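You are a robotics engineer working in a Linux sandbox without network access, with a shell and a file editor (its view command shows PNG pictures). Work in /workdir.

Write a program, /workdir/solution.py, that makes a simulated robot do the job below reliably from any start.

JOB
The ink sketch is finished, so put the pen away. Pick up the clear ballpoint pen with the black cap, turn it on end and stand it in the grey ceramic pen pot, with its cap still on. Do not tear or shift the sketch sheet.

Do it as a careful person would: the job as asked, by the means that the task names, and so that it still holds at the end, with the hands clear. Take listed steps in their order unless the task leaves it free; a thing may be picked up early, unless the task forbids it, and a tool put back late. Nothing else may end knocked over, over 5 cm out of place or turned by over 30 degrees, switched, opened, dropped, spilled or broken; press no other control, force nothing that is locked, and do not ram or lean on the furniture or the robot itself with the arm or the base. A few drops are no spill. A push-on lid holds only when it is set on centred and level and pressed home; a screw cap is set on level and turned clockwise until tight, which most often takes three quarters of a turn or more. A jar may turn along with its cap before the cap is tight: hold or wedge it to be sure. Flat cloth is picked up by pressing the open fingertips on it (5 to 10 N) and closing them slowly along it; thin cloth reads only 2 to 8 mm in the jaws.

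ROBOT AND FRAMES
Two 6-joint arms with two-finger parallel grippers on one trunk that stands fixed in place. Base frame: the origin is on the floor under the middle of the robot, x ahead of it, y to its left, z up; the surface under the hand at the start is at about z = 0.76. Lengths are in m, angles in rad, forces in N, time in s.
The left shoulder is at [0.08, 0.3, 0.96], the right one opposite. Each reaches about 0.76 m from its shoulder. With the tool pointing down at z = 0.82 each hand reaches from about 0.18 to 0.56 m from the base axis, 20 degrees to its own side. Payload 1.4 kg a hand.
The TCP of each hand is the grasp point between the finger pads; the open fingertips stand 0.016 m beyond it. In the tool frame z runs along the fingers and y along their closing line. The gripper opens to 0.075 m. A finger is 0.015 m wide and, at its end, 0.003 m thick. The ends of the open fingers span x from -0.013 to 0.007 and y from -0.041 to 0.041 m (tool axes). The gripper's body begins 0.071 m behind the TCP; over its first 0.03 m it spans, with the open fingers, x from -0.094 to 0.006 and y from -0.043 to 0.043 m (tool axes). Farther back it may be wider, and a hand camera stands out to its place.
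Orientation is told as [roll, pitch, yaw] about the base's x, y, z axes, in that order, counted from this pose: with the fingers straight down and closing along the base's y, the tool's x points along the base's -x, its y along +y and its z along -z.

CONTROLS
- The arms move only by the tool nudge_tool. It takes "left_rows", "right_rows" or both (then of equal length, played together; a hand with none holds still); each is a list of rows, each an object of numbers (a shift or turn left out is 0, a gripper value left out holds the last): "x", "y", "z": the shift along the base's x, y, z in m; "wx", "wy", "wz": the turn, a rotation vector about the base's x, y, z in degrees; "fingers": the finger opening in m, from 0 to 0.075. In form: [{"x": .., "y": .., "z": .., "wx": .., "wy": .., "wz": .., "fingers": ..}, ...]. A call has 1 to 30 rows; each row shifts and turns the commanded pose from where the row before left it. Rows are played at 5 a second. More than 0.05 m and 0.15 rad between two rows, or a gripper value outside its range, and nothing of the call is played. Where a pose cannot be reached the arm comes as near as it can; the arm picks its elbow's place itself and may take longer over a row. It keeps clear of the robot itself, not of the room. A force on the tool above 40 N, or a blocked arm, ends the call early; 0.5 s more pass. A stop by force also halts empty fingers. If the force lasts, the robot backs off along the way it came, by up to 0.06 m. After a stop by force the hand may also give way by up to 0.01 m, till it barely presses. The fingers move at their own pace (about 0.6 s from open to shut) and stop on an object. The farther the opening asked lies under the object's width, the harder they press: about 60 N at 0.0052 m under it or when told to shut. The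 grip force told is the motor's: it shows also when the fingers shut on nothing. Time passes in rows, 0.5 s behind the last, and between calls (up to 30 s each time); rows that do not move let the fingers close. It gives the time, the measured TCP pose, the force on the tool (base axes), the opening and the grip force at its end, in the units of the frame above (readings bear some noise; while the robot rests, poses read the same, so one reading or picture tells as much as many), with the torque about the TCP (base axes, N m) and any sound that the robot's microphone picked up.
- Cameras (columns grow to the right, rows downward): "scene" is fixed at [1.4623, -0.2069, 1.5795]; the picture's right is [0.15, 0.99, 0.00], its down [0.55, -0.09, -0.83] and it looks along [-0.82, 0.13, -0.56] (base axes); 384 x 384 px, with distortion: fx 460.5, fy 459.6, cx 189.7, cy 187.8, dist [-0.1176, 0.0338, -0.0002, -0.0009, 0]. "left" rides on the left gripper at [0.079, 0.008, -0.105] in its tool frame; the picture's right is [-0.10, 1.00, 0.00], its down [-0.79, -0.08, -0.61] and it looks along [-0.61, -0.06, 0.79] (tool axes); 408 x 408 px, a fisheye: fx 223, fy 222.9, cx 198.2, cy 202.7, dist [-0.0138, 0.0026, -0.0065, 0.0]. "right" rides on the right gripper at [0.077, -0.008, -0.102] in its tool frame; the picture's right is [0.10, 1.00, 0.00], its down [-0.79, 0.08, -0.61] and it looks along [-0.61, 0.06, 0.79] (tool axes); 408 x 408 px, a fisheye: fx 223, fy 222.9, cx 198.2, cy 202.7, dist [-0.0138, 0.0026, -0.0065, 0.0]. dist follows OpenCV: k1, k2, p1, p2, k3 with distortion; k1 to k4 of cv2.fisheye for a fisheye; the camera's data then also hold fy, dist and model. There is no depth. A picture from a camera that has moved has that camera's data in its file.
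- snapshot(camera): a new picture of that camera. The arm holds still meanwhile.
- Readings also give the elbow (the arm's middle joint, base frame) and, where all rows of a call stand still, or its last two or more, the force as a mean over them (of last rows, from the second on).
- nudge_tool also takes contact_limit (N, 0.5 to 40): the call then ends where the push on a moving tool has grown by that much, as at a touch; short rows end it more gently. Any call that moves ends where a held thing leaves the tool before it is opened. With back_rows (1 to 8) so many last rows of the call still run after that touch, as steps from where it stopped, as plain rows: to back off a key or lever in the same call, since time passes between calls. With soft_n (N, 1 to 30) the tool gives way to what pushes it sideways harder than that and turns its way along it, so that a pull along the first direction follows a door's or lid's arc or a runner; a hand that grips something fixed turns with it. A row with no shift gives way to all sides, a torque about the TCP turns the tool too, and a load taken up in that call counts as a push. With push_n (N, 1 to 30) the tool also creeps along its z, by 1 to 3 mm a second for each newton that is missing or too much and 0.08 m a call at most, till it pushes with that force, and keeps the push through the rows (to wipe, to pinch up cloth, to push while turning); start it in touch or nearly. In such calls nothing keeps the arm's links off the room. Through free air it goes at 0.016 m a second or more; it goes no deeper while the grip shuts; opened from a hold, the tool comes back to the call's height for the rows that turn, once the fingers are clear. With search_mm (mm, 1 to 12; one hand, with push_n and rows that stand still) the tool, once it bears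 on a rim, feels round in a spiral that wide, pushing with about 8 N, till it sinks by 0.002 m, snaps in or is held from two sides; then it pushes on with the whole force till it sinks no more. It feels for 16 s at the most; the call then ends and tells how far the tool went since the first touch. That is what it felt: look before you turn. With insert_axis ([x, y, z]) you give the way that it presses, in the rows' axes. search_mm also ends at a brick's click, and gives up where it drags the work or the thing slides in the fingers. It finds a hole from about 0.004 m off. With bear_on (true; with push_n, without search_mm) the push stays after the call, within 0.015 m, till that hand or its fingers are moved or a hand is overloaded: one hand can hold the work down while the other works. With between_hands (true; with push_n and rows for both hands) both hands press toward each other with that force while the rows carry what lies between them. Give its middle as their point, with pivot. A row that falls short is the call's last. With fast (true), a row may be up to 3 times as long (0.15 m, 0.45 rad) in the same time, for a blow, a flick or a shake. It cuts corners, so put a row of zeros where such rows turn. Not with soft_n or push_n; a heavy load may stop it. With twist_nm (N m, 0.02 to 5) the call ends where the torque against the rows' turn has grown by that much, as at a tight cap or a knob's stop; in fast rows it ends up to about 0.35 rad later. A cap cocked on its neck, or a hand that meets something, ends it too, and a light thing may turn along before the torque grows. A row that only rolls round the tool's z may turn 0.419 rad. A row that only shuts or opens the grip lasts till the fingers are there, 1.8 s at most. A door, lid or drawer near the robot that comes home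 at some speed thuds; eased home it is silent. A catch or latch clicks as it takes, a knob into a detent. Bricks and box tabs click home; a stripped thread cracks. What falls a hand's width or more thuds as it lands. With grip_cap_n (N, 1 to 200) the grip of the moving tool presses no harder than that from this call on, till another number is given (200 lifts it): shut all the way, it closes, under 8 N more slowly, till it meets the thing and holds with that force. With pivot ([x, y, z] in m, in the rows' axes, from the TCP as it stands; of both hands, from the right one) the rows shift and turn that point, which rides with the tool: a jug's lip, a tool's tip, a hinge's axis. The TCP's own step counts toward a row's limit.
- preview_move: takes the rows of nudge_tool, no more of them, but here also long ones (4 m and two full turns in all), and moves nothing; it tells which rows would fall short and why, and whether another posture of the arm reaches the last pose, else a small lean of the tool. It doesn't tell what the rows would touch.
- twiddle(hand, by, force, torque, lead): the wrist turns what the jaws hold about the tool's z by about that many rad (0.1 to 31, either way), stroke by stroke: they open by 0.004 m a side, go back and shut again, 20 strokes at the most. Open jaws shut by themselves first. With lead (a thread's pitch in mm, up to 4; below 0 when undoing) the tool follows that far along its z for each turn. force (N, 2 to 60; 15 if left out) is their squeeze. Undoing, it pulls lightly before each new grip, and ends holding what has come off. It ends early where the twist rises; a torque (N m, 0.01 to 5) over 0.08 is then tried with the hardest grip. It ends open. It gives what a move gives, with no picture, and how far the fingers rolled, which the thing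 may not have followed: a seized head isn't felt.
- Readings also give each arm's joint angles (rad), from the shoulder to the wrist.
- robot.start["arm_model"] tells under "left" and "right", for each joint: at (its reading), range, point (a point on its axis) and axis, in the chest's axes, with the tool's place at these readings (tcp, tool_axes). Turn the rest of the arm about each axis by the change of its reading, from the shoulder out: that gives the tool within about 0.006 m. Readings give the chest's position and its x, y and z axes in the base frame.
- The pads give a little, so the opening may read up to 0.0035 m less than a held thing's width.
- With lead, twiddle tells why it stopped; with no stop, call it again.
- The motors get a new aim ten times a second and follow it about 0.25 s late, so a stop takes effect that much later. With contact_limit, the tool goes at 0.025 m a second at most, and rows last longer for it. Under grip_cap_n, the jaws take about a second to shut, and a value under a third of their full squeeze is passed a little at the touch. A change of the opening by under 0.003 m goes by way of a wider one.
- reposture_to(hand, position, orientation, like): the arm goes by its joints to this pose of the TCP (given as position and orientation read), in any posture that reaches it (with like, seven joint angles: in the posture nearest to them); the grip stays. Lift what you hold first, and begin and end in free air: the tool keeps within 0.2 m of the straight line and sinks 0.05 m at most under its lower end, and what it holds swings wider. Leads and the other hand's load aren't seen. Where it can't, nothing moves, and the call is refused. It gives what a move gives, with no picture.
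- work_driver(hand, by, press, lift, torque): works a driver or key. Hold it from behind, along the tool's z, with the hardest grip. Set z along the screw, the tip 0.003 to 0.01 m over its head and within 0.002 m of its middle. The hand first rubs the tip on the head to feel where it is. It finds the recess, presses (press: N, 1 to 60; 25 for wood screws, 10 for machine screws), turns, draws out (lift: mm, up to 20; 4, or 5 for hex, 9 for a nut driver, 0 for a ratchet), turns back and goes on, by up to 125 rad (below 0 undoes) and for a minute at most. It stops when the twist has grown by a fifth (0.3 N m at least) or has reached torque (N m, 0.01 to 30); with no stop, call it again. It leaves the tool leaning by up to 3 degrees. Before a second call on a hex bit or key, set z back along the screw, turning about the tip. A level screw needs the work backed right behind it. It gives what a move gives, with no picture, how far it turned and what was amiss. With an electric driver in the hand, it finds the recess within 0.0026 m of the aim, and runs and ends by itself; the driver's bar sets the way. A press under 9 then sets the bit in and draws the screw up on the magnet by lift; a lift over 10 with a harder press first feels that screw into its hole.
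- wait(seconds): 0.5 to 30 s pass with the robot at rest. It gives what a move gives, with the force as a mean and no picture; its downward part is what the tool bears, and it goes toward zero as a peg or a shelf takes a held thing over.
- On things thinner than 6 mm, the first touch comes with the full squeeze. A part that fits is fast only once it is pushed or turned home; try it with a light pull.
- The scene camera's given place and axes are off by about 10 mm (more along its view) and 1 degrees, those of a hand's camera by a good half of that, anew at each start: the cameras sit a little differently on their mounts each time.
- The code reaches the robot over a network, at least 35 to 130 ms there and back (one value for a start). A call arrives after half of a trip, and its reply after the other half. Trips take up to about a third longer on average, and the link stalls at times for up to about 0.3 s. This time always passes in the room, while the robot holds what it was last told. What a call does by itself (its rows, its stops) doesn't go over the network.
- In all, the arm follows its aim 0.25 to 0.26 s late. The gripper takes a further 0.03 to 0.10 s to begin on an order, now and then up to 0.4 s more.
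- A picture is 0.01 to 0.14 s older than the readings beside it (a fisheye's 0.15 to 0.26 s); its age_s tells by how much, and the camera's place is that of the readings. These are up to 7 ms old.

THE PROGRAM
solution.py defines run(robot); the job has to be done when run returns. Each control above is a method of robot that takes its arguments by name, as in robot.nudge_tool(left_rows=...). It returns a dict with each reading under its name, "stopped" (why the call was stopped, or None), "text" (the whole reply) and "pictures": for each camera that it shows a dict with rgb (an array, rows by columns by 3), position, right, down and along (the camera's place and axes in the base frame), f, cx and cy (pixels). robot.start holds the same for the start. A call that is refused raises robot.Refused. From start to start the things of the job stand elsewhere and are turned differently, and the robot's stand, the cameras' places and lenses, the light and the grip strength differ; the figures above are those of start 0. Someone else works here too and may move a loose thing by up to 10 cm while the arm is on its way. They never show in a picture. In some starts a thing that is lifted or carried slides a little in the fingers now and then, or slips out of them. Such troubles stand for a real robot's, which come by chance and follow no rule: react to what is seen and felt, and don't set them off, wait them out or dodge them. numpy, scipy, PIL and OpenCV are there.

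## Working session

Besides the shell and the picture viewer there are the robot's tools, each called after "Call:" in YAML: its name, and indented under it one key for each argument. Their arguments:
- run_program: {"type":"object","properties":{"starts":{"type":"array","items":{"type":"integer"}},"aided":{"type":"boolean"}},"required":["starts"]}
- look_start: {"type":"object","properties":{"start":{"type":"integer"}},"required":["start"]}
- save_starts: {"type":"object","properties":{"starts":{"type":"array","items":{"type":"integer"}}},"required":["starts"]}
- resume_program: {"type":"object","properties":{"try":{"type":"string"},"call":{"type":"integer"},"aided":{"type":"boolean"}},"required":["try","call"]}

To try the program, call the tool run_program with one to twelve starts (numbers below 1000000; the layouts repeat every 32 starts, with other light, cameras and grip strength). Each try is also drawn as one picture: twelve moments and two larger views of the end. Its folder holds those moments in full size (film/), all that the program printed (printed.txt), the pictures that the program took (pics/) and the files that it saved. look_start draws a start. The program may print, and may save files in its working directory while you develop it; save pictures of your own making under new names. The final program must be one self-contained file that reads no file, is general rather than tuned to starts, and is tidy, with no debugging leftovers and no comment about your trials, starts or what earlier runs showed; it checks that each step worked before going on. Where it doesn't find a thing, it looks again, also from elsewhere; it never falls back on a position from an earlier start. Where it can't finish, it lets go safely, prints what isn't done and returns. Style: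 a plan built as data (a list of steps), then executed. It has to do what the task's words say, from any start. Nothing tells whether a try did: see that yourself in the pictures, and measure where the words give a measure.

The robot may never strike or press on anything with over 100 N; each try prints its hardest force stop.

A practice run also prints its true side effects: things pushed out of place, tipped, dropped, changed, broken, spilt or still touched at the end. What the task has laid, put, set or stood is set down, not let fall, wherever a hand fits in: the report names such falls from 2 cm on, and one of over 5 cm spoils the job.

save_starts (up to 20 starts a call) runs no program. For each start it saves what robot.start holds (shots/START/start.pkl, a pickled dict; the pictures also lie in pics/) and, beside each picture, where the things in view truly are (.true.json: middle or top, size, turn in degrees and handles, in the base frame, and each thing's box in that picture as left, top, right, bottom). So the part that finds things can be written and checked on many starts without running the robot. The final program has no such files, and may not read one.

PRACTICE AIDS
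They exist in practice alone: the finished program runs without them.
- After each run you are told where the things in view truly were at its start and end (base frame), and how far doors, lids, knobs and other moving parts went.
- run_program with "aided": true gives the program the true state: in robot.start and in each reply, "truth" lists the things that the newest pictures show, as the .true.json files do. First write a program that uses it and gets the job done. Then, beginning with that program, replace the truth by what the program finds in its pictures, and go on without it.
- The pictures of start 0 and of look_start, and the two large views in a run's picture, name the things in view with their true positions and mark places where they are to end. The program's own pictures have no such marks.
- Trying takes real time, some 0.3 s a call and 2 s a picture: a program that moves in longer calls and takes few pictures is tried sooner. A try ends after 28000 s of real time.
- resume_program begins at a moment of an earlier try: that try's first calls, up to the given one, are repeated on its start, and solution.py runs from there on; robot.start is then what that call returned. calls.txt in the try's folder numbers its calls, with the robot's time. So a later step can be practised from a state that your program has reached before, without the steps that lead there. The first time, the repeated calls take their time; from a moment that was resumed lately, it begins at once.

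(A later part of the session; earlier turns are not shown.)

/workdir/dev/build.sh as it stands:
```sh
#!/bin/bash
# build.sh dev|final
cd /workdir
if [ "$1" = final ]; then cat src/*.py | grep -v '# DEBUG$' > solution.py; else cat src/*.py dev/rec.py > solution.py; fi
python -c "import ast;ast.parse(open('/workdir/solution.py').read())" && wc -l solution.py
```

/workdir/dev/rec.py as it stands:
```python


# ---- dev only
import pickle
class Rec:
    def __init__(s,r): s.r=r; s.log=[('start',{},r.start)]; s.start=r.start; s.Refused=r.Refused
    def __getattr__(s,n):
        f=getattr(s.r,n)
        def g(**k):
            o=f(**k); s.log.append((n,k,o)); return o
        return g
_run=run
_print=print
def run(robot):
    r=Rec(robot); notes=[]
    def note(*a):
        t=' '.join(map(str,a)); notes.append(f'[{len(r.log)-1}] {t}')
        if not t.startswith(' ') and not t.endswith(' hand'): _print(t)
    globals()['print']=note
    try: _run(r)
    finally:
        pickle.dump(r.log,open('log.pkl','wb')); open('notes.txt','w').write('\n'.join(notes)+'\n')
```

Call:
run_program:
  starts: [320000,411233,502466,593700,684933,776168,867402,958636,249871,341106,432340,523574]

```text
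start 320000: the program ran to its end; ended at 203 s after 149 calls; force stops 0; side effects: none; picture: runs/026_start320000/film.png
truly, at the start (base frame, m): ballpoint pen middle [0.512, 0.141, 0.765], turned -51.0 degrees; pen pot middle [0.665, -0.274, 0.805], turned 172.0 degrees; model stand middle [0.519, 0.639, 0.43], turned 0.0 degrees; curtain ring middle [0.405, 0.435, 0.839], slid to 0.0 (shut 0.0, open -0.15); curtain ring middle [0.345, 0.435, 0.839], slid to -0.0 (shut 0.0, open -0.094); curtain ring middle [0.303, 0.435, 0.839], slid to -0.0 (shut 0.0, open -0.056); pen cap middle [0.484, 0.207, 0.766], turned -50.0 degrees; block magnet middle [0.46, 0.19, 0.763], turned 3.0 degrees; curtain ring middle [0.26, 0.435, 0.839], slid to -0.0 (shut 0.0, open -0.017); wing nut middle [0.333, -0.12, 0.816], turned 0.0 degrees; washer middle [0.333, -0.12, 0.804], turned 0.0 degrees; washer middle [0.333, -0.12, 0.802], turned 0.0 degrees; hex lock nut middle [0.333, -0.12, 0.797], turned 0.0 degrees; block magnet middle [0.464, -0.137, 0.763], turned 24.0 degrees; curtain ring middle [0.646, 0.435, 0.839], slid to 0.0 (shut 0.0, open -0.379); block magnet middle [0.457, 0.031, 0.763], turned 76.0 degrees
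truly, at the end (base frame, m): ballpoint pen middle [0.656, -0.279, 0.826], turned -97.0 degrees; pen pot middle [0.665, -0.274, 0.805], turned 172.0 degrees; model stand middle [0.519, 0.639, 0.43], turned 0.0 degrees; curtain ring middle [0.485, 0.435, 0.839], slid to 0.0 (shut 0.0, open -0.226); wing nut middle [0.333, -0.12, 0.816], turned 0.0 degrees; block magnet middle [0.46, 0.189, 0.763], turned 3.0 degrees; curtain ring middle [0.568, 0.435, 0.839], slid to 0.0 (shut 0.0, open -0.305); pen cap middle [0.621, -0.294, 0.887], turned -97.0 degrees; pebble middle [0.495, 0.665, 0.917], turned 40.0 degrees; model turntable middle [0.45, 0.699, 0.901], turned to 0.0 degrees (shut 0.0, open 90.0); block magnet middle [0.458, 0.031, 0.763], turned 76.0 degrees; plaster cube middle [0.42, 0.735, 0.937], turned 25.0 degrees
truly, parts that move: curtain ring slides from 0 (shut) to -150 (open) mm: 0 at the start, 0 to 0 on the way, 0 at the end; curtain ring slides from 0 (shut) to -94 (open) mm: -0 at the start, -0 to -0 on the way, -0 at the end; curtain ring slides from 0 (shut) to -56 (open) mm: -0 at the start, -0 to -0 on the way, -0 at the end; curtain ring slides from 0 (shut) to -17 (open) mm: -0 at the start, -0 to -0 on the way, -0 at the end; curtain ring slides from 0 (shut) to -379 (open) mm: 0 at the start, 0 to 0 on the way, 0 at the end; curtain ring slides from 0 (shut) to -226 (open) mm: 0 at the start, 0 to 0 on the way, 0 at the end; curtain ring slides from 0 (shut) to -305 (open) mm: 0 at the start, 0 to 0 on the way, 0 at the end; model turntable turns from 0 (shut) to 90 (open) degrees: 0 at the start, 0 to 0 on the way, 0 at the end
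pick: left hand
lay: left hand
pick: right hand
stand: right hand
confirm: right hand
park: right hand
the pen stands in the pot

start 411233: the program ran to its end; ended at 201 s after 153 calls; force stops 0; side effects: none; picture: runs/026_start411233/film.png
truly, at the start (base frame, m): ballpoint pen middle [0.462, 0.141, 0.765], turned -51.0 degrees; pen pot middle [0.482, -0.262, 0.805], turned -88.0 degrees; model stand middle [0.469, 0.639, 0.43], turned 0.0 degrees; curtain ring middle [0.355, 0.435, 0.839], slid to 0.0 (shut 0.0, open -0.15); curtain ring middle [0.435, 0.435, 0.839], slid to 0.0 (shut 0.0, open -0.226); pen cap middle [0.434, 0.207, 0.766], turned -50.0 degrees; block magnet middle [0.41, 0.19, 0.763], turned 3.0 degrees; curtain ring middle [0.295, 0.435, 0.839], slid to -0.0 (shut 0.0, open -0.094); curtain ring middle [0.253, 0.435, 0.839], slid to -0.0 (shut 0.0, open -0.056); block magnet middle [0.414, -0.137, 0.763], turned 24.0 degrees; wing nut middle [0.283, -0.12, 0.816], turned 0.0 degrees; washer middle [0.283, -0.12, 0.804], turned 0.0 degrees; washer middle [0.283, -0.12, 0.802], turned 0.0 degrees; hex lock nut middle [0.283, -0.12, 0.797], turned 0.0 degrees; curtain ring middle [0.596, 0.435, 0.839], slid to 0.0 (shut 0.0, open -0.379); push pin middle [0.645, 0.197, 0.773], turned 0.0 degrees
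truly, at the end (base frame, m): ballpoint pen middle [0.472, -0.266, 0.826], turned -2.0 degrees; pen pot middle [0.482, -0.262, 0.805], turned -88.0 degrees; model stand middle [0.469, 0.639, 0.43], turned 0.0 degrees; pen cap middle [0.434, -0.27, 0.887], turned -2.0 degrees; curtain ring middle [0.295, 0.435, 0.839], slid to -0.0 (shut 0.0, open -0.094); curtain ring middle [0.355, 0.435, 0.839], slid to 0.0 (shut 0.0, open -0.15); curtain ring middle [0.253, 0.435, 0.839], slid to -0.0 (shut 0.0, open -0.056); curtain ring middle [0.435, 0.435, 0.839], slid to 0.0 (shut 0.0, open -0.226); curtain ring middle [0.518, 0.435, 0.839], slid to 0.0 (shut 0.0, open -0.305); wing nut middle [0.283, -0.12, 0.816], turned 0.0 degrees; washer middle [0.283, -0.12, 0.804], turned 0.0 degrees; block magnet middle [0.41, 0.19, 0.763], turned 3.0 degrees; block magnet middle [0.408, 0.031, 0.763], turned 76.0 degrees; plaster wedge middle [0.664, 0.552, 0.897], turned 15.0 degrees; push pin middle [0.645, 0.197, 0.773], turned 0.0 degrees; bud vase middle [0.61, 0.64, 0.935], turned 0.0 degrees
truly, parts that move: curtain ring slides from 0 (shut) to -150 (open) mm: 0 at the start, 0 to 0 on the way, 0 at the end; curtain ring slides from 0 (shut) to -226 (open) mm: 0 at the start, 0 to 0 on the way, 0 at the end; curtain ring slides from 0 (shut) to -94 (open) mm: -0 at the start, -0 to -0 on the way, -0 at the end; curtain ring slides from 0 (shut) to -56 (open) mm: -0 at the start, -0 to -0 on the way, -0 at the end; curtain ring slides from 0 (shut) to -379 (open) mm: 0 at the start, 0 to 0 on the way, 0 at the end; model turntable turns from 0 (shut) to 90 (open) degrees: 0 at the start, 0 to 0 on the way, 0 at the end; curtain ring slides from 0 (shut) to -305 (open) mm: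 0 at the start, 0 to 0 on the way, 0 at the end; curtain ring slides from 0 (shut) to -17 (open) mm: -0 at the start, -0 to -0 on the way, -0 at the end
pick: left hand
lay: left hand
pick: right hand
stand: right hand
confirm: right hand
park: right hand
the pen stands in the pot

start 502466: the program ran to its end; ended at 211 s after 152 calls; force stops 0; side effects: none; picture: runs/026_start502466/film.png
truly, at the start (base frame, m): ballpoint pen middle [0.562, 0.141, 0.765], turned -51.0 degrees; pen pot middle [0.721, -0.24, 0.805], turned 167.0 degrees; model stand middle [0.569, 0.639, 0.43], turned 0.0 degrees; curtain ring middle [0.395, 0.435, 0.839], slid to -0.0 (shut 0.0, open -0.094); curtain ring middle [0.353, 0.435, 0.839], slid to -0.0 (shut 0.0, open -0.056); curtain ring middle [0.455, 0.435, 0.839], slid to 0.0 (shut 0.0, open -0.15); curtain ring middle [0.31, 0.435, 0.839], slid to -0.0 (shut 0.0, open -0.017); wing nut middle [0.383, -0.12, 0.816], turned 0.0 degrees; washer middle [0.383, -0.12, 0.804], turned 0.0 degrees; block magnet middle [0.51, 0.19, 0.763], turned 3.0 degrees; washer middle [0.383, -0.12, 0.802], turned 0.0 degrees; hex lock nut middle [0.383, -0.12, 0.797], turned 0.0 degrees; pen cap middle [0.534, 0.207, 0.766], turned -50.0 degrees; block magnet middle [0.514, -0.137, 0.763], turned 24.0 degrees; curtain ring middle [0.618, 0.435, 0.839], slid to 0.0 (shut 0.0, open -0.305); block magnet middle [0.507, 0.031, 0.763], turned 76.0 degrees
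truly, at the end (base frame, m): ballpoint pen middle [0.711, -0.242, 0.826], turned -118.0 degrees; pen pot middle [0.721, -0.24, 0.805], turned 167.0 degrees; model stand middle [0.569, 0.639, 0.43], turned 0.0 degrees; curtain ring middle [0.455, 0.435, 0.839], slid to 0.0 (shut 0.0, open -0.15); wing nut middle [0.383, -0.12, 0.816], turned 0.0 degrees; curtain ring middle [0.535, 0.435, 0.839], slid to 0.0 (shut 0.0, open -0.226); hex lock nut middle [0.383, -0.12, 0.797], turned 0.0 degrees; pen cap middle [0.675, -0.254, 0.887], turned -118.0 degrees; pebble middle [0.545, 0.665, 0.917], turned 40.0 degrees; model turntable middle [0.5, 0.699, 0.901], turned to 0.0 degrees (shut 0.0, open 90.0); block magnet middle [0.508, 0.031, 0.763], turned 76.0 degrees
truly, parts that move: curtain ring slides from 0 (shut) to -94 (open) mm: -0 at the start, -0 to -0 on the way, -0 at the end; curtain ring slides from 0 (shut) to -56 (open) mm: -0 at the start, -0 to -0 on the way, -0 at the end; curtain ring slides from 0 (shut) to -150 (open) mm: 0 at the start, 0 to 0 on the way, 0 at the end; curtain ring slides from 0 (shut) to -17 (open) mm: -0 at the start, -0 to -0 on the way, -0 at the end; curtain ring slides from 0 (shut) to -305 (open) mm: 0 at the start, 0 to 0 on the way, 0 at the end; curtain ring slides from 0 (shut) to -226 (open) mm: 0 at the start, 0 to 0 on the way, 0 at the end; model turntable turns from 0 (shut) to 90 (open) degrees: 0 at the start, 0 to 0 on the way, 0 at the end; curtain ring slides from 0 (shut) to -379 (open) mm: 0 at the start, 0 to 0 on the way, 0 at the end
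pick: left hand
lay: left hand
pick: right hand
stand: right hand
confirm: right hand
park: right hand
the pen stands in the pot

start 593700: the program ran to its end; ended at 207 s after 155 calls; force stops 0; side effects: none; picture: runs/026_start593700/film.png
truly, at the start (base frame, m): ballpoint pen middle [0.462, 0.141, 0.765], turned -51.0 degrees; pen pot middle [0.504, -0.363, 0.805], turned -61.0 degrees; model stand middle [0.469, 0.639, 0.43], turned 0.0 degrees; curtain ring middle [0.435, 0.435, 0.839], slid to 0.0 (shut 0.0, open -0.226); curtain ring middle [0.355, 0.435, 0.839], slid to 0.0 (shut 0.0, open -0.15); pen cap middle [0.434, 0.207, 0.766], turned -50.0 degrees; block magnet middle [0.41, 0.19, 0.763], turned 3.0 degrees; curtain ring middle [0.295, 0.435, 0.839], slid to -0.0 (shut 0.0, open -0.094); block magnet middle [0.414, -0.137, 0.763], turned 24.0 degrees; wing nut middle [0.283, -0.12, 0.816], turned 0.0 degrees; washer middle [0.283, -0.12, 0.804], turned 0.0 degrees; washer middle [0.283, -0.12, 0.802], turned 0.0 degrees; hex lock nut middle [0.283, -0.12, 0.797], turned 0.0 degrees; curtain ring middle [0.596, 0.435, 0.839], slid to 0.0 (shut 0.0, open -0.379); push pin middle [0.645, 0.197, 0.773], turned 0.0 degrees; block magnet middle [0.407, 0.031, 0.763], turned 76.0 degrees
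truly, at the end (base frame, m): ballpoint pen middle [0.493, -0.362, 0.826], turned 100.0 degrees; pen pot middle [0.504, -0.363, 0.805], turned -61.0 degrees; model stand middle [0.469, 0.639, 0.43], turned 0.0 degrees; pen cap middle [0.455, -0.353, 0.886], turned 100.0 degrees; curtain ring middle [0.435, 0.435, 0.839], slid to 0.0 (shut 0.0, open -0.226); curtain ring middle [0.518, 0.435, 0.839], slid to 0.0 (shut 0.0, open -0.305); wing nut middle [0.283, -0.12, 0.816], turned 0.0 degrees; washer middle [0.283, -0.12, 0.804], turned 0.0 degrees; hex lock nut middle [0.283, -0.12, 0.797], turned 0.0 degrees; block magnet middle [0.41, 0.189, 0.763], turned 3.0 degrees; block magnet middle [0.408, 0.031, 0.763], turned 76.0 degrees; plaster wedge middle [0.664, 0.552, 0.897], turned 15.0 degrees; push pin middle [0.645, 0.197, 0.773], turned 0.0 degrees; bud vase middle [0.61, 0.64, 0.935], turned 0.0 degrees; push pin middle [0.646, -0.145, 0.773], turned 0.0 degrees; sketch sheet middle [0.525, 0.025, 0.76], its own corners [[0.411, -0.15, 0.76], [0.65, -0.15, 0.76], [0.65, 0.2, 0.76], [0.4, 0.2, 0.76]], 100% lying open
truly, parts that move: curtain ring slides from 0 (shut) to -226 (open) mm: 0 at the start, 0 to 0 on the way, 0 at the end; curtain ring slides from 0 (shut) to -150 (open) mm: 0 at the start, 0 to 0 on the way, 0 at the end; curtain ring slides from 0 (shut) to -94 (open) mm: -0 at the start, -0 to -0 on the way, -0 at the end; curtain ring slides from 0 (shut) to -379 (open) mm: 0 at the start, 0 to 0 on the way, 0 at the end; curtain ring slides from 0 (shut) to -439 (open) mm: 0 at the start, 0 to 0 on the way, 0 at the end; curtain ring slides from 0 (shut) to -305 (open) mm: 0 at the start, 0 to 0 on the way, 0 at the end; model turntable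 turns from 0 (shut) to 90 (open) degrees: 0 at the start, 0 to 0 on the way, 0 at the end; curtain ring slides from 0 (shut) to -56 (open) mm: -0 at the start, -0 to -0 on the way, -0 at the end
pick: left hand
lay: left hand
pick: right hand
stand: right hand
confirm: right hand
park: right hand
the pen stands in the pot

start 684933: the program ran to its end; ended at 212 s after 157 calls; force stops 0; side effects: none; picture: runs/026_start684933/film.png
truly, at the start (base frame, m): ballpoint pen middle [0.263, 0.391, 0.765], turned -6.0 degrees; pen pot middle [0.548, 0.016, 0.805], turned 26.0 degrees; model stand middle [-0.085, 0.748, 0.43], turned 45.0 degrees; sketch sheet middle [0.389, 0.354, 0.76], its own corners [[0.432, 0.149, 0.76], [0.601, 0.318, 0.76], [0.354, 0.566, 0.76], [0.177, 0.389, 0.76]], 100% lying open; block magnet middle [0.301, 0.275, 0.763], turned 121.0 degrees; block magnet middle [0.425, 0.16, 0.763], turned 69.0 degrees; push pin middle [0.595, 0.319, 0.773], turned 45.0 degrees; wing nut middle [0.32, 0.08, 0.816], turned 45.0 degrees; washer middle [0.32, 0.08, 0.804], turned 45.0 degrees; washer middle [0.32, 0.08, 0.802], turned 45.0 degrees; hex lock nut middle [0.32, 0.08, 0.797], turned 45.0 degrees; pen cap middle [0.196, 0.418, 0.766], turned -5.0 degrees; push pin middle [0.352, 0.56, 0.773], turned 45.0 degrees; push pin middle [0.574, 0.547, 0.769], turned -65.0 degrees; pin dish middle [0.573, 0.559, 0.767], turned 45.0 degrees; eraser middle [0.675, 0.463, 0.766], turned 115.0 degrees
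truly, at the end (base frame, m): ballpoint pen middle [0.54, 0.023, 0.826], turned 79.0 degrees; pen pot middle [0.548, 0.016, 0.805], turned 26.0 degrees; model stand middle [-0.085, 0.748, 0.43], turned 45.0 degrees; block magnet middle [0.301, 0.275, 0.763], turned 121.0 degrees; sketch sheet middle [0.389, 0.354, 0.76], its own corners [[0.432, 0.149, 0.76], [0.601, 0.318, 0.76], [0.354, 0.566, 0.76], [0.177, 0.389, 0.76]], 100% lying open; wing nut middle [0.32, 0.08, 0.816], turned 45.0 degrees; washer middle [0.32, 0.08, 0.804], turned 45.0 degrees; washer middle [0.32, 0.08, 0.802], turned 45.0 degrees; hex lock nut middle [0.32, 0.08, 0.797], turned 45.0 degrees; pen cap middle [0.512, 0.049, 0.887], turned 79.0 degrees; pin dish middle [0.573, 0.559, 0.767], turned 45.0 degrees; desk lamp arm middle [0.451, 0.729, 1.133], turned to 0.0 degrees (shut 0.0, open 120.0)
truly, parts that move: desk lamp switch turns from -22 (shut) to 22 (open) degrees: -22 at the start, -22 to -22 on the way, -22 at the end; curtain ring slides from 0 (shut) to -226 (open) mm: 0 at the start, 0 to 0 on the way, -0 at the end; curtain ring slides from 0 (shut) to -305 (open) mm: 0 at the start, 0 to 0 on the way, 0 at the end; pen drawer slides from 0 (shut) to 300 (open) mm: 0 at the start, 0 to 0 on the way, 0 at the end; desk lamp arm turns from 0 (shut) to 120 (open) degrees: 0 at the start, 0 to 0 on the way, 0 at the end
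pick: left hand
lay: left hand
pick: left hand
stand: left hand
confirm: left hand
park: left hand
the pen stands in the pot

start 776168: the program ran to its end; ended at 238 s after 179 calls; force stops 0; side effects: none; picture: runs/026_start776168/film.png
truly, at the start (base frame, m): ballpoint pen middle [0.562, 0.141, 0.765], turned -51.0 degrees; pen pot middle [0.653, -0.222, 0.805], turned 100.0 degrees; model stand middle [0.569, 0.639, 0.43], turned 0.0 degrees; curtain ring middle [0.395, 0.435, 0.839], slid to -0.0 (shut 0.0, open -0.094); curtain ring middle [0.353, 0.435, 0.839], slid to -0.0 (shut 0.0, open -0.056); curtain ring middle [0.455, 0.435, 0.839], slid to 0.0 (shut 0.0, open -0.15); curtain ring middle [0.31, 0.435, 0.839], slid to -0.0 (shut 0.0, open -0.017); wing nut middle [0.383, -0.12, 0.816], turned 0.0 degrees; curtain ring middle [0.535, 0.435, 0.839], slid to 0.0 (shut 0.0, open -0.226); block magnet middle [0.51, 0.19, 0.763], turned 3.0 degrees; washer middle [0.383, -0.12, 0.804], turned 0.0 degrees; washer middle [0.383, -0.12, 0.802], turned 0.0 degrees; pen cap middle [0.534, 0.207, 0.766], turned -50.0 degrees; hex lock nut middle [0.383, -0.12, 0.797], turned 0.0 degrees; block magnet middle [0.514, -0.137, 0.763], turned 24.0 degrees; block magnet middle [0.507, 0.031, 0.763], turned 76.0 degrees
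truly, at the end (base frame, m): ballpoint pen middle [0.643, -0.225, 0.826], turned -114.0 degrees; pen pot middle [0.653, -0.222, 0.805], turned 100.0 degrees; model stand middle [0.569, 0.639, 0.43], turned 0.0 degrees; curtain ring middle [0.455, 0.435, 0.839], slid to 0.0 (shut 0.0, open -0.15); wing nut middle [0.383, -0.12, 0.816], turned 0.0 degrees; curtain ring middle [0.535, 0.435, 0.839], slid to 0.0 (shut 0.0, open -0.226); hex lock nut middle [0.383, -0.12, 0.797], turned 0.0 degrees; pen cap middle [0.608, -0.24, 0.886], turned -114.0 degrees; block magnet middle [0.514, -0.137, 0.763], turned 24.0 degrees; block magnet middle [0.508, 0.031, 0.763], turned 76.0 degrees
truly, parts that move: curtain ring slides from 0 (shut) to -94 (open) mm: -0 at the start, -0 to -0 on the way, -0 at the end; curtain ring slides from 0 (shut) to -56 (open) mm: -0 at the start, -0 to -0 on the way, -0 at the end; curtain ring slides from 0 (shut) to -150 (open) mm: 0 at the start, 0 to 0 on the way, 0 at the end; curtain ring slides from 0 (shut) to -17 (open) mm: -0 at the start, -0 to -0 on the way, -0 at the end; curtain ring slides from 0 (shut) to -226 (open) mm: 0 at the start, 0 to 0 on the way, 0 at the end; curtain ring slides from 0 (shut) to -305 (open) mm: 0 at the start, 0 to 0 on the way, 0 at the end; model turntable turns from 0 (shut) to 90 (open) degrees: 0 at the start, 0 to 0 on the way, 0 at the end; curtain ring slides from 0 (shut) to -379 (open) mm: 0 at the start, 0 to 0 on the way, 0 at the end
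pick: left hand
lay: left hand
pick: right hand
stand: right hand
setback: the pot is not where it was seen
stand: right hand
confirm: right hand
park: right hand
the pen stands in the pot

start 867402: the program ran to its end; ended at 211 s after 156 calls; force stops 0; side effects: none; picture: runs/026_start867402/film.png
truly, at the start (base frame, m): ballpoint pen middle [0.562, 0.141, 0.765], turned -51.0 degrees; pen pot middle [0.464, -0.223, 0.805], turned 158.0 degrees; model stand middle [0.569, 0.639, 0.43], turned 0.0 degrees; curtain ring middle [0.395, 0.435, 0.839], slid to -0.0 (shut 0.0, open -0.094); curtain ring middle [0.353, 0.435, 0.839], slid to -0.0 (shut 0.0, open -0.056); curtain ring middle [0.455, 0.435, 0.839], slid to 0.0 (shut 0.0, open -0.15); curtain ring middle [0.31, 0.435, 0.839], slid to -0.0 (shut 0.0, open -0.017); wing nut middle [0.383, -0.12, 0.816], turned 0.0 degrees; washer middle [0.383, -0.12, 0.804], turned 0.0 degrees; washer middle [0.383, -0.12, 0.802], turned 0.0 degrees; hex lock nut middle [0.383, -0.12, 0.797], turned 0.0 degrees; block magnet middle [0.51, 0.19, 0.763], turned 3.0 degrees; pen cap middle [0.534, 0.207, 0.766], turned -50.0 degrees; block magnet middle [0.514, -0.137, 0.763], turned 24.0 degrees; curtain ring middle [0.618, 0.435, 0.839], slid to 0.0 (shut 0.0, open -0.305); block magnet middle [0.507, 0.031, 0.763], turned 76.0 degrees
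truly, at the end (base frame, m): ballpoint pen middle [0.454, -0.228, 0.826], turned 114.0 degrees; pen pot middle [0.464, -0.223, 0.805], turned 158.0 degrees; model stand middle [0.569, 0.639, 0.43], turned 0.0 degrees; pen cap middle [0.417, -0.235, 0.887], turned 114.0 degrees; curtain ring middle [0.31, 0.435, 0.839], slid to -0.0 (shut 0.0, open -0.017); curtain ring middle [0.353, 0.435, 0.839], slid to -0.0 (shut 0.0, open -0.056); curtain ring middle [0.395, 0.435, 0.839], slid to -0.0 (shut 0.0, open -0.094); curtain ring middle [0.455, 0.435, 0.839], slid to 0.0 (shut 0.0, open -0.15); wing nut middle [0.383, -0.12, 0.816], turned 0.0 degrees; curtain ring middle [0.535, 0.435, 0.839], slid to 0.0 (shut 0.0, open -0.226); pebble middle [0.545, 0.665, 0.917], turned 40.0 degrees; model turntable middle [0.5, 0.699, 0.901], turned to 0.0 degrees (shut 0.0, open 90.0); block magnet middle [0.508, 0.031, 0.763], turned 76.0 degrees
truly, parts that move: curtain ring slides from 0 (shut) to -94 (open) mm: -0 at the start, -0 to -0 on the way, -0 at the end; curtain ring slides from 0 (shut) to -56 (open) mm: -0 at the start, -0 to -0 on the way, -0 at the end; curtain ring slides from 0 (shut) to -150 (open) mm: 0 at the start, 0 to 0 on the way, 0 at the end; curtain ring slides from 0 (shut) to -17 (open) mm: -0 at the start, -0 to -0 on the way, -0 at the end; curtain ring slides from 0 (shut) to -305 (open) mm: 0 at the start, 0 to 0 on the way, 0 at the end; curtain ring slides from 0 (shut) to -226 (open) mm: 0 at the start, 0 to 0 on the way, 0 at the end; model turntable turns from 0 (shut) to 90 (open) degrees: 0 at the start, 0 to 0 on the way, 0 at the end; curtain ring slides from 0 (shut) to -379 (open) mm: 0 at the start, 0 to 0 on the way, 0 at the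 end
pick: left hand
lay: left hand
pick: right hand
stand: right hand
confirm: right hand
park: right hand
the pen stands in the pot

start 958636: the program ran to its end; ended at 287 s after 192 calls; force stops 0; side effects: pen is still touched; picture: runs/026_start958636/film.png
truly, at the start (base frame, m): ballpoint pen middle [0.462, 0.141, 0.765], turned -51.0 degrees; pen pot middle [0.51, -0.233, 0.805], turned 53.0 degrees; model stand middle [0.469, 0.639, 0.43], turned 0.0 degrees; curtain ring middle [0.435, 0.435, 0.839], slid to 0.0 (shut 0.0, open -0.226); curtain ring middle [0.355, 0.435, 0.839], slid to 0.0 (shut 0.0, open -0.15); pen cap middle [0.434, 0.207, 0.766], turned -50.0 degrees; block magnet middle [0.41, 0.19, 0.763], turned 3.0 degrees; curtain ring middle [0.295, 0.435, 0.839], slid to -0.0 (shut 0.0, open -0.094); curtain ring middle [0.253, 0.435, 0.839], slid to -0.0 (shut 0.0, open -0.056); block magnet middle [0.414, -0.137, 0.763], turned 24.0 degrees; wing nut middle [0.283, -0.12, 0.816], turned 0.0 degrees; washer middle [0.283, -0.12, 0.804], turned 0.0 degrees; washer middle [0.283, -0.12, 0.802], turned 0.0 degrees; hex lock nut middle [0.283, -0.12, 0.797], turned 0.0 degrees; curtain ring middle [0.596, 0.435, 0.839], slid to 0.0 (shut 0.0, open -0.379); push pin middle [0.645, 0.197, 0.773], turned 0.0 degrees
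truly, at the end (base frame, m): ballpoint pen middle [0.503, 0.008, 0.856], turned -118.0 degrees; pen pot middle [0.51, -0.233, 0.805], turned 53.0 degrees; model stand middle [0.469, 0.639, 0.43], turned 0.0 degrees; pen cap middle [0.517, 0.078, 0.863], turned -118.0 degrees; sketch sheet middle [0.525, 0.025, 0.76], its own corners [[0.411, -0.15, 0.76], [0.65, -0.15, 0.76], [0.65, 0.2, 0.76], [0.4, 0.2, 0.76]], 100% lying open; block magnet middle [0.408, 0.031, 0.763], turned 76.0 degrees; block magnet middle [0.41, 0.189, 0.763], turned 3.0 degrees; block magnet middle [0.414, -0.137, 0.763], turned 24.0 degrees; push pin middle [0.645, 0.197, 0.773], turned 0.0 degrees; push pin middle [0.646, -0.145, 0.773], turned 0.0 degrees; wing nut middle [0.283, -0.12, 0.816], turned 0.0 degrees; washer middle [0.283, -0.12, 0.804], turned 0.0 degrees; washer middle [0.283, -0.12, 0.802], turned 0.0 degrees; push pin middle [0.793, 0.031, 0.769], turned -110.0 degrees; pin dish middle [0.8, 0.04, 0.767], turned 0.0 degrees; push pin middle [0.807, 0.049, 0.769], turned 105.0 degrees
truly, parts that move: curtain ring slides from 0 (shut) to -226 (open) mm: 0 at the start, 0 to 0 on the way, 0 at the end; curtain ring slides from 0 (shut) to -150 (open) mm: 0 at the start, 0 to 0 on the way, 0 at the end; curtain ring slides from 0 (shut) to -94 (open) mm: -0 at the start, -0 to -0 on the way, -0 at the end; curtain ring slides from 0 (shut) to -56 (open) mm: -0 at the start, -0 to -0 on the way, -0 at the end; curtain ring slides from 0 (shut) to -379 (open) mm: 0 at the start, 0 to 0 on the way, 0 at the end; model turntable turns from 0 (shut) to 90 (open) degrees: 0 at the start, 0 to 0 on the way, 0 at the end; curtain ring slides from 0 (shut) to -305 (open) mm: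 0 at the start, 0 to 0 on the way, 0 at the end; curtain ring slides from 0 (shut) to -439 (open) mm: 0 at the start, 0 to 0 on the way, 0 at the end
pick: left hand
lay: left hand
pick: right hand
setback: the right hand did not finish its move (out of reach)
pick: left hand
lay: left hand
pick: left hand
stand: left hand
setback: the left hand did not finish its move (out of reach, held back)
stand: left hand
setback: the left hand did not finish its move (out of reach, held back)
stand: left hand
setback: the left hand did not finish its move (out of reach, held back)
stand: left hand
setback: the left hand did not finish its move (out of reach, held back)
stand: left hand
setback: the left hand did not finish its move (out of reach, held back)
stand: left hand
setback: the left hand did not finish its move (out of reach, held back)
stand: left hand
setback: the left hand did not finish its move (out of reach, held back)
stand: left hand
setback: the left hand did not finish its move (out of reach, held back)
stand: left hand
setback: the left hand did not finish its move (out of reach, held back)
lay: left hand
setback: the left hand did not finish its move (out of reach, held back)
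not done: the pen does not stand in the pot

start 249871: the program ran to its end; ended at 202 s after 154 calls; force stops 0; side effects: none; picture: runs/026_start249871/film.png
truly, at the start (base frame, m): ballpoint pen middle [0.512, 0.141, 0.765], turned -51.0 degrees; pen pot middle [0.497, -0.264, 0.805], turned 12.0 degrees; model stand middle [0.519, 0.639, 0.43], turned 0.0 degrees; curtain ring middle [0.405, 0.435, 0.839], slid to 0.0 (shut 0.0, open -0.15); curtain ring middle [0.345, 0.435, 0.839], slid to -0.0 (shut 0.0, open -0.094); curtain ring middle [0.485, 0.435, 0.839], slid to 0.0 (shut 0.0, open -0.226); pen cap middle [0.484, 0.207, 0.766], turned -50.0 degrees; curtain ring middle [0.303, 0.435, 0.839], slid to -0.0 (shut 0.0, open -0.056); block magnet middle [0.46, 0.19, 0.763], turned 3.0 degrees; curtain ring middle [0.26, 0.435, 0.839], slid to -0.0 (shut 0.0, open -0.017); wing nut middle [0.333, -0.12, 0.816], turned 0.0 degrees; washer middle [0.333, -0.12, 0.804], turned 0.0 degrees; washer middle [0.333, -0.12, 0.802], turned 0.0 degrees; hex lock nut middle [0.333, -0.12, 0.797], turned 0.0 degrees; block magnet middle [0.464, -0.137, 0.763], turned 24.0 degrees; curtain ring middle [0.568, 0.435, 0.839], slid to 0.0 (shut 0.0, open -0.305)
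truly, at the end (base frame, m): ballpoint pen middle [0.487, -0.262, 0.826], turned 179.0 degrees; pen pot middle [0.497, -0.264, 0.805], turned 12.0 degrees; model stand middle [0.519, 0.639, 0.43], turned 0.0 degrees; pen cap middle [0.449, -0.255, 0.886], turned 179.0 degrees; curtain ring middle [0.303, 0.435, 0.839], slid to -0.0 (shut 0.0, open -0.056); curtain ring middle [0.345, 0.435, 0.839], slid to -0.0 (shut 0.0, open -0.094); curtain ring middle [0.26, 0.435, 0.839], slid to -0.0 (shut 0.0, open -0.017); curtain ring middle [0.405, 0.435, 0.839], slid to 0.0 (shut 0.0, open -0.15); curtain ring middle [0.485, 0.435, 0.839], slid to 0.0 (shut 0.0, open -0.226); wing nut middle [0.333, -0.12, 0.816], turned 0.0 degrees; washer middle [0.333, -0.12, 0.804], turned 0.0 degrees; washer middle [0.333, -0.12, 0.802], turned 0.0 degrees; hex lock nut middle [0.333, -0.12, 0.797], turned 0.0 degrees; block magnet middle [0.464, -0.137, 0.763], turned 24.0 degrees; pebble middle [0.495, 0.665, 0.917], turned 40.0 degrees; model turntable middle [0.45, 0.699, 0.901], turned to 0.0 degrees (shut 0.0, open 90.0)
truly, parts that move: curtain ring slides from 0 (shut) to -150 (open) mm: 0 at the start, 0 to 0 on the way, 0 at the end; curtain ring slides from 0 (shut) to -94 (open) mm: -0 at the start, -0 to -0 on the way, -0 at the end; curtain ring slides from 0 (shut) to -226 (open) mm: 0 at the start, 0 to 0 on the way, 0 at the end; curtain ring slides from 0 (shut) to -56 (open) mm: -0 at the start, -0 to -0 on the way, -0 at the end; curtain ring slides from 0 (shut) to -17 (open) mm: -0 at the start, -0 to -0 on the way, -0 at the end; curtain ring slides from 0 (shut) to -305 (open) mm: 0 at the start, 0 to 0 on the way, 0 at the end; model turntable turns from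 0 (shut) to 90 (open) degrees: 0 at the start, 0 to 0 on the way, 0 at the end; curtain ring slides from 0 (shut) to -379 (open) mm: 0 at the start, 0 to 0 on the way, 0 at the end
pick: left hand
lay: left hand
pick: right hand
stand: right hand
confirm: right hand
park: right hand
the pen stands in the pot

start 341106: the program ran to its end; ended at 208 s after 152 calls; force stops 0; side effects: none; picture: runs/026_start341106/film.png
truly, at the start (base frame, m): ballpoint pen middle [0.512, 0.091, 0.765], turned -51.0 degrees; pen pot middle [0.45, -0.277, 0.805], turned -88.0 degrees; model stand middle [0.519, 0.589, 0.43], turned 0.0 degrees; curtain ring middle [0.405, 0.385, 0.839], slid to 0.0 (shut 0.0, open -0.15); curtain ring middle [0.345, 0.385, 0.839], slid to -0.0 (shut 0.0, open -0.094); curtain ring middle [0.485, 0.385, 0.839], slid to 0.0 (shut 0.0, open -0.226); curtain ring middle [0.303, 0.385, 0.839], slid to -0.0 (shut 0.0, open -0.056); wing nut middle [0.333, -0.17, 0.816], turned 0.0 degrees; curtain ring middle [0.26, 0.385, 0.839], slid to -0.0 (shut 0.0, open -0.017); washer middle [0.333, -0.17, 0.804], turned 0.0 degrees; washer middle [0.333, -0.17, 0.802], turned 0.0 degrees; hex lock nut middle [0.333, -0.17, 0.797], turned 0.0 degrees; block magnet middle [0.464, -0.187, 0.763], turned 24.0 degrees; curtain ring middle [0.568, 0.385, 0.839], slid to 0.0 (shut 0.0, open -0.305); pen cap middle [0.484, 0.157, 0.766], turned -50.0 degrees; block magnet middle [0.46, 0.14, 0.763], turned 3.0 degrees
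truly, at the end (base frame, m): ballpoint pen middle [0.439, -0.276, 0.826], turned -172.0 degrees; pen pot middle [0.45, -0.277, 0.805], turned -88.0 degrees; model stand middle [0.519, 0.589, 0.43], turned 0.0 degrees; pen cap middle [0.401, -0.273, 0.887], turned -172.0 degrees; curtain ring middle [0.303, 0.385, 0.839], slid to -0.0 (shut 0.0, open -0.056); curtain ring middle [0.345, 0.385, 0.839], slid to -0.0 (shut 0.0, open -0.094); curtain ring middle [0.26, 0.385, 0.839], slid to -0.0 (shut 0.0, open -0.017); curtain ring middle [0.405, 0.385, 0.839], slid to 0.0 (shut 0.0, open -0.15); curtain ring middle [0.485, 0.385, 0.839], slid to 0.0 (shut 0.0, open -0.226); wing nut middle [0.333, -0.17, 0.816], turned 0.0 degrees; curtain ring middle [0.568, 0.385, 0.839], slid to 0.0 (shut 0.0, open -0.305); pebble middle [0.495, 0.615, 0.917], turned 40.0 degrees; model turntable middle [0.45, 0.649, 0.901], turned to 0.0 degrees (shut 0.0, open 90.0); curtain ring middle [0.646, 0.385, 0.839], slid to 0.0 (shut 0.0, open -0.379); block magnet middle [0.458, -0.019, 0.763], turned 76.0 degrees; plaster wedge middle [0.714, 0.502, 0.897], turned 15.0 degrees
truly, parts that move: curtain ring slides from 0 (shut) to -150 (open) mm: 0 at the start, 0 to 0 on the way, 0 at the end; curtain ring slides from 0 (shut) to -94 (open) mm: -0 at the start, -0 to -0 on the way, -0 at the end; curtain ring slides from 0 (shut) to -226 (open) mm: 0 at the start, 0 to 0 on the way, 0 at the end; curtain ring slides from 0 (shut) to -56 (open) mm: -0 at the start, -0 to -0 on the way, -0 at the end; curtain ring slides from 0 (shut) to -17 (open) mm: -0 at the start, -0 to -0 on the way, -0 at the end; curtain ring slides from 0 (shut) to -305 (open) mm: 0 at the start, 0 to 0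 on the way, 0 at the end; model turntable turns from 0 (shut) to 90 (open) degrees: 0 at the start, 0 to 0 on the way, 0 at the end; curtain ring slides from 0 (shut) to -379 (open) mm: 0 at the start, 0 to 0 on the way, 0 at the end
pick: left hand
lay: left hand
pick: right hand
stand: right hand
confirm: right hand
park: right hand
the pen stands in the pot

start 432340: the program ran to its end; ended at 209 s after 154 calls; force stops 0; side effects: none; picture: runs/026_start432340/film.png
truly, at the start (base frame, m): ballpoint pen middle [0.263, 0.391, 0.765], turned -6.0 degrees; pen pot middle [0.544, 0.025, 0.805], turned -20.0 degrees; model stand middle [-0.085, 0.748, 0.43], turned 45.0 degrees; sketch sheet middle [0.389, 0.354, 0.76], its own corners [[0.432, 0.149, 0.76], [0.601, 0.318, 0.76], [0.354, 0.566, 0.76], [0.177, 0.389, 0.76]], 100% lying open; block magnet middle [0.301, 0.275, 0.763], turned 121.0 degrees; block magnet middle [0.425, 0.16, 0.763], turned 69.0 degrees; push pin middle [0.595, 0.319, 0.773], turned 45.0 degrees; wing nut middle [0.32, 0.08, 0.816], turned 45.0 degrees; washer middle [0.32, 0.08, 0.804], turned 45.0 degrees; washer middle [0.32, 0.08, 0.802], turned 45.0 degrees; hex lock nut middle [0.32, 0.08, 0.797], turned 45.0 degrees; pen cap middle [0.196, 0.418, 0.766], turned -5.0 degrees; push pin middle [0.352, 0.56, 0.773], turned 45.0 degrees; push pin middle [0.574, 0.547, 0.769], turned -65.0 degrees; pin dish middle [0.573, 0.559, 0.767], turned 45.0 degrees; eraser middle [0.675, 0.463, 0.766], turned 115.0 degrees
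truly, at the end (base frame, m): ballpoint pen middle [0.533, 0.024, 0.826], turned -179.0 degrees; pen pot middle [0.544, 0.025, 0.805], turned -20.0 degrees; model stand middle [-0.085, 0.748, 0.43], turned 45.0 degrees; block magnet middle [0.302, 0.275, 0.763], turned 121.0 degrees; sketch sheet middle [0.389, 0.354, 0.76], its own corners [[0.432, 0.149, 0.76], [0.601, 0.318, 0.76], [0.354, 0.566, 0.76], [0.177, 0.389, 0.76]], 100% lying open; wing nut middle [0.32, 0.08, 0.816], turned 45.0 degrees; washer middle [0.32, 0.08, 0.804], turned 45.0 degrees; hex lock nut middle [0.32, 0.08, 0.797], turned 45.0 degrees; pen cap middle [0.496, 0.031, 0.887], turned -179.0 degrees; desk lamp switch middle [0.444, 0.656, 0.831], turned to -22.0 degrees (shut -22.0, open 22.0); pin dish middle [0.573, 0.559, 0.767], turned 45.0 degrees; desk lamp arm middle [0.451, 0.729, 1.133], turned to 0.0 degrees (shut 0.0, open 120.0)
truly, parts that move: desk lamp switch turns from -22 (shut) to 22 (open) degrees: -22 at the start, -22 to -22 on the way, -22 at the end; curtain ring slides from 0 (shut) to -226 (open) mm: 0 at the start, 0 to 0 on the way, -0 at the end; curtain ring slides from 0 (shut) to -94 (open) mm: -0 at the start, -0 to -0 on the way, -0 at the end; desk lamp arm turns from 0 (shut) to 120 (open) degrees: 0 at the start, 0 to 0 on the way, 0 at the end; pen drawer slides from 0 (shut) to 300 (open) mm: 0 at the start, 0 to 0 on the way, 0 at the end
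pick: left hand
lay: left hand
pick: left hand
stand: left hand
confirm: left hand
park: left hand
the pen stands in the pot

start 523574: the program ran to its end; ended at 212 s after 160 calls; force stops 0; side effects: none; picture: runs/026_start523574/film.png
truly, at the start (base frame, m): ballpoint pen middle [0.512, 0.141, 0.765], turned -51.0 degrees; pen pot middle [0.482, -0.286, 0.805], turned -19.0 degrees; model stand middle [0.519, 0.639, 0.43], turned 0.0 degrees; curtain ring middle [0.405, 0.435, 0.839], slid to 0.0 (shut 0.0, open -0.15); curtain ring middle [0.345, 0.435, 0.839], slid to -0.0 (shut 0.0, open -0.094); curtain ring middle [0.485, 0.435, 0.839], slid to 0.0 (shut 0.0, open -0.226); curtain ring middle [0.303, 0.435, 0.839], slid to -0.0 (shut 0.0, open -0.056); pen cap middle [0.484, 0.207, 0.766], turned -50.0 degrees; block magnet middle [0.46, 0.19, 0.763], turned 3.0 degrees; curtain ring middle [0.26, 0.435, 0.839], slid to -0.0 (shut 0.0, open -0.017); wing nut middle [0.333, -0.12, 0.816], turned 0.0 degrees; washer middle [0.333, -0.12, 0.804], turned 0.0 degrees; washer middle [0.333, -0.12, 0.802], turned 0.0 degrees; hex lock nut middle [0.333, -0.12, 0.797], turned 0.0 degrees; block magnet middle [0.464, -0.137, 0.763], turned 24.0 degrees; curtain ring middle [0.646, 0.435, 0.839], slid to 0.0 (shut 0.0, open -0.379)
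truly, at the end (base frame, m): ballpoint pen middle [0.472, -0.287, 0.826], turned -176.0 degrees; pen pot middle [0.482, -0.286, 0.805], turned -19.0 degrees; model stand middle [0.519, 0.639, 0.43], turned 0.0 degrees; pen cap middle [0.433, -0.292, 0.886], turned -176.0 degrees; curtain ring middle [0.485, 0.435, 0.839], slid to 0.0 (shut 0.0, open -0.226); wing nut middle [0.333, -0.12, 0.816], turned 0.0 degrees; washer middle [0.333, -0.12, 0.804], turned 0.0 degrees; washer middle [0.333, -0.12, 0.802], turned 0.0 degrees; hex lock nut middle [0.333, -0.12, 0.797], turned 0.0 degrees; curtain ring middle [0.568, 0.435, 0.839], slid to 0.0 (shut 0.0, open -0.305); block magnet middle [0.464, -0.137, 0.763], turned 24.0 degrees; block magnet middle [0.458, 0.031, 0.763], turned 76.0 degrees
truly, parts that move: curtain ring slides from 0 (shut) to -150 (open) mm: 0 at the start, 0 to 0 on the way, 0 at the end; curtain ring slides from 0 (shut) to -94 (open) mm: -0 at the start, -0 to -0 on the way, -0 at the end; curtain ring slides from 0 (shut) to -226 (open) mm: 0 at the start, 0 to 0 on the way, 0 at the end; curtain ring slides from 0 (shut) to -56 (open) mm: -0 at the start, -0 to -0 on the way, -0 at the end; curtain ring slides from 0 (shut) to -17 (open) mm: -0 at the start, -0 to -0 on the way, -0 at the end; curtain ring slides from 0 (shut) to -379 (open) mm: 0 at the start, 0 to 0 on the way, 0 at the end; curtain ring slides from 0 (shut) to -305 (open) mm: 0 at the start, 0 to 0 on the way, 0 at the end; model turntable turns from 0 (shut) to 90 (open) degrees: 0 at the start, 0 to 0 on the way, 0 at the end
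pick: left hand
lay: left hand
pick: right hand
stand: right hand
confirm: right hand
park: right hand
the pen stands in the pot
```

```bash
cd /workdir && cp solution.py /tmp/solution_026.py && ls runs/026_start958636 && sed -n '66,80p;148,162p' runs/026_start958636/calls.txt | cut -c1-260; cat dev/calls.py; dev/build.sh dev
```

```text
calls.txt
film
film.png
pics
printed.txt
solution.py
66 98.9 s nudge_tool
67 105.7 s nudge_tool
68 109.0 s nudge_tool
69 112.3 s nudge_tool
70 112.5 s snapshot
71 113.5 s nudge_tool
72 114.5 s nudge_tool
73 121.6 s nudge_tool
74 124.4 s nudge_tool
75 129.0 s nudge_tool
76 130.3 s nudge_tool
77 130.4 s snapshot
78 131.6 s nudge_tool
79 132.6 s nudge_tool
80 134.9 s nudge_tool
148 222.5 s nudge_tool
149 223.5 s nudge_tool
150 224.6 s nudge_tool
151 225.6 s nudge_tool
152 226.7 s nudge_tool
153 226.8 s snapshot
154 228.2 s nudge_tool
155 229.2 s nudge_tool
156 231.5 s nudge_tool
157 232.5 s nudge_tool
158 233.6 s nudge_tool
159 234.6 s nudge_tool
160 234.8 s snapshot
161 237.5 s nudge_tool
162 239.6 s nudge_tool
import sys,pickle,numpy as np
sys.path.insert(0,'/workdir/dev')
from vis import *
L=pickle.load(open(f'/workdir/runs/{sys.argv[1]}/log.pkl','rb')); a,b=(int(sys.argv[2]),int(sys.argv[3])) if len(sys.argv)>2 else (0,999)
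cmd={h:np.array(L[0][2][h+'_position']) for h in('left','right')}
for i,(n,k,o) in enumerate(L):
    if n=='nudge_tool':
        h='left' if 'left_rows' in k else 'right'; R=k[h+'_rows']
        cmd[h]=cmd[h]+np.array([[r.get(c,0) for c in 'xyz'] for r in R]).sum(0)
        t,A,w=rd(o,h); yaw=azimuth(A[:,1])-np.pi/2; pit=np.arctan2(A[:,2]@level(yaw),-A[2,2])
        if a<=i<=b: print(i,h[0],len(R),'t%.0f'%o['time'],'p',(t+PINCH*A[:,2]).round(4),'y%.0f p%.0f'%(np.degrees(wrap(yaw)),np.degrees(pit)),'err',((t-cmd[h])*1e3).round(1),'w',w,'F',o[h+'_force'],o['stopped'] or '', 'm%.3f'%reach_margin(h,Pose(t+PINCH*A[:,2],yaw,pit)), *[x for x in o['text'].split('\n') if 'short' in x or 'reach' in x or 'sound' in x or 'hear' in x])
        if o['stopped']: cmd[h]=t
    elif a<=i<=b and n!='start':
        T={t['name']:t for t in o.get('truth',[])}
        print(i,n,k,*[(T[x]['centre']) for x in('ballpoint pen','pen cap','pen pot') if x in T])
1225 solution.py
```

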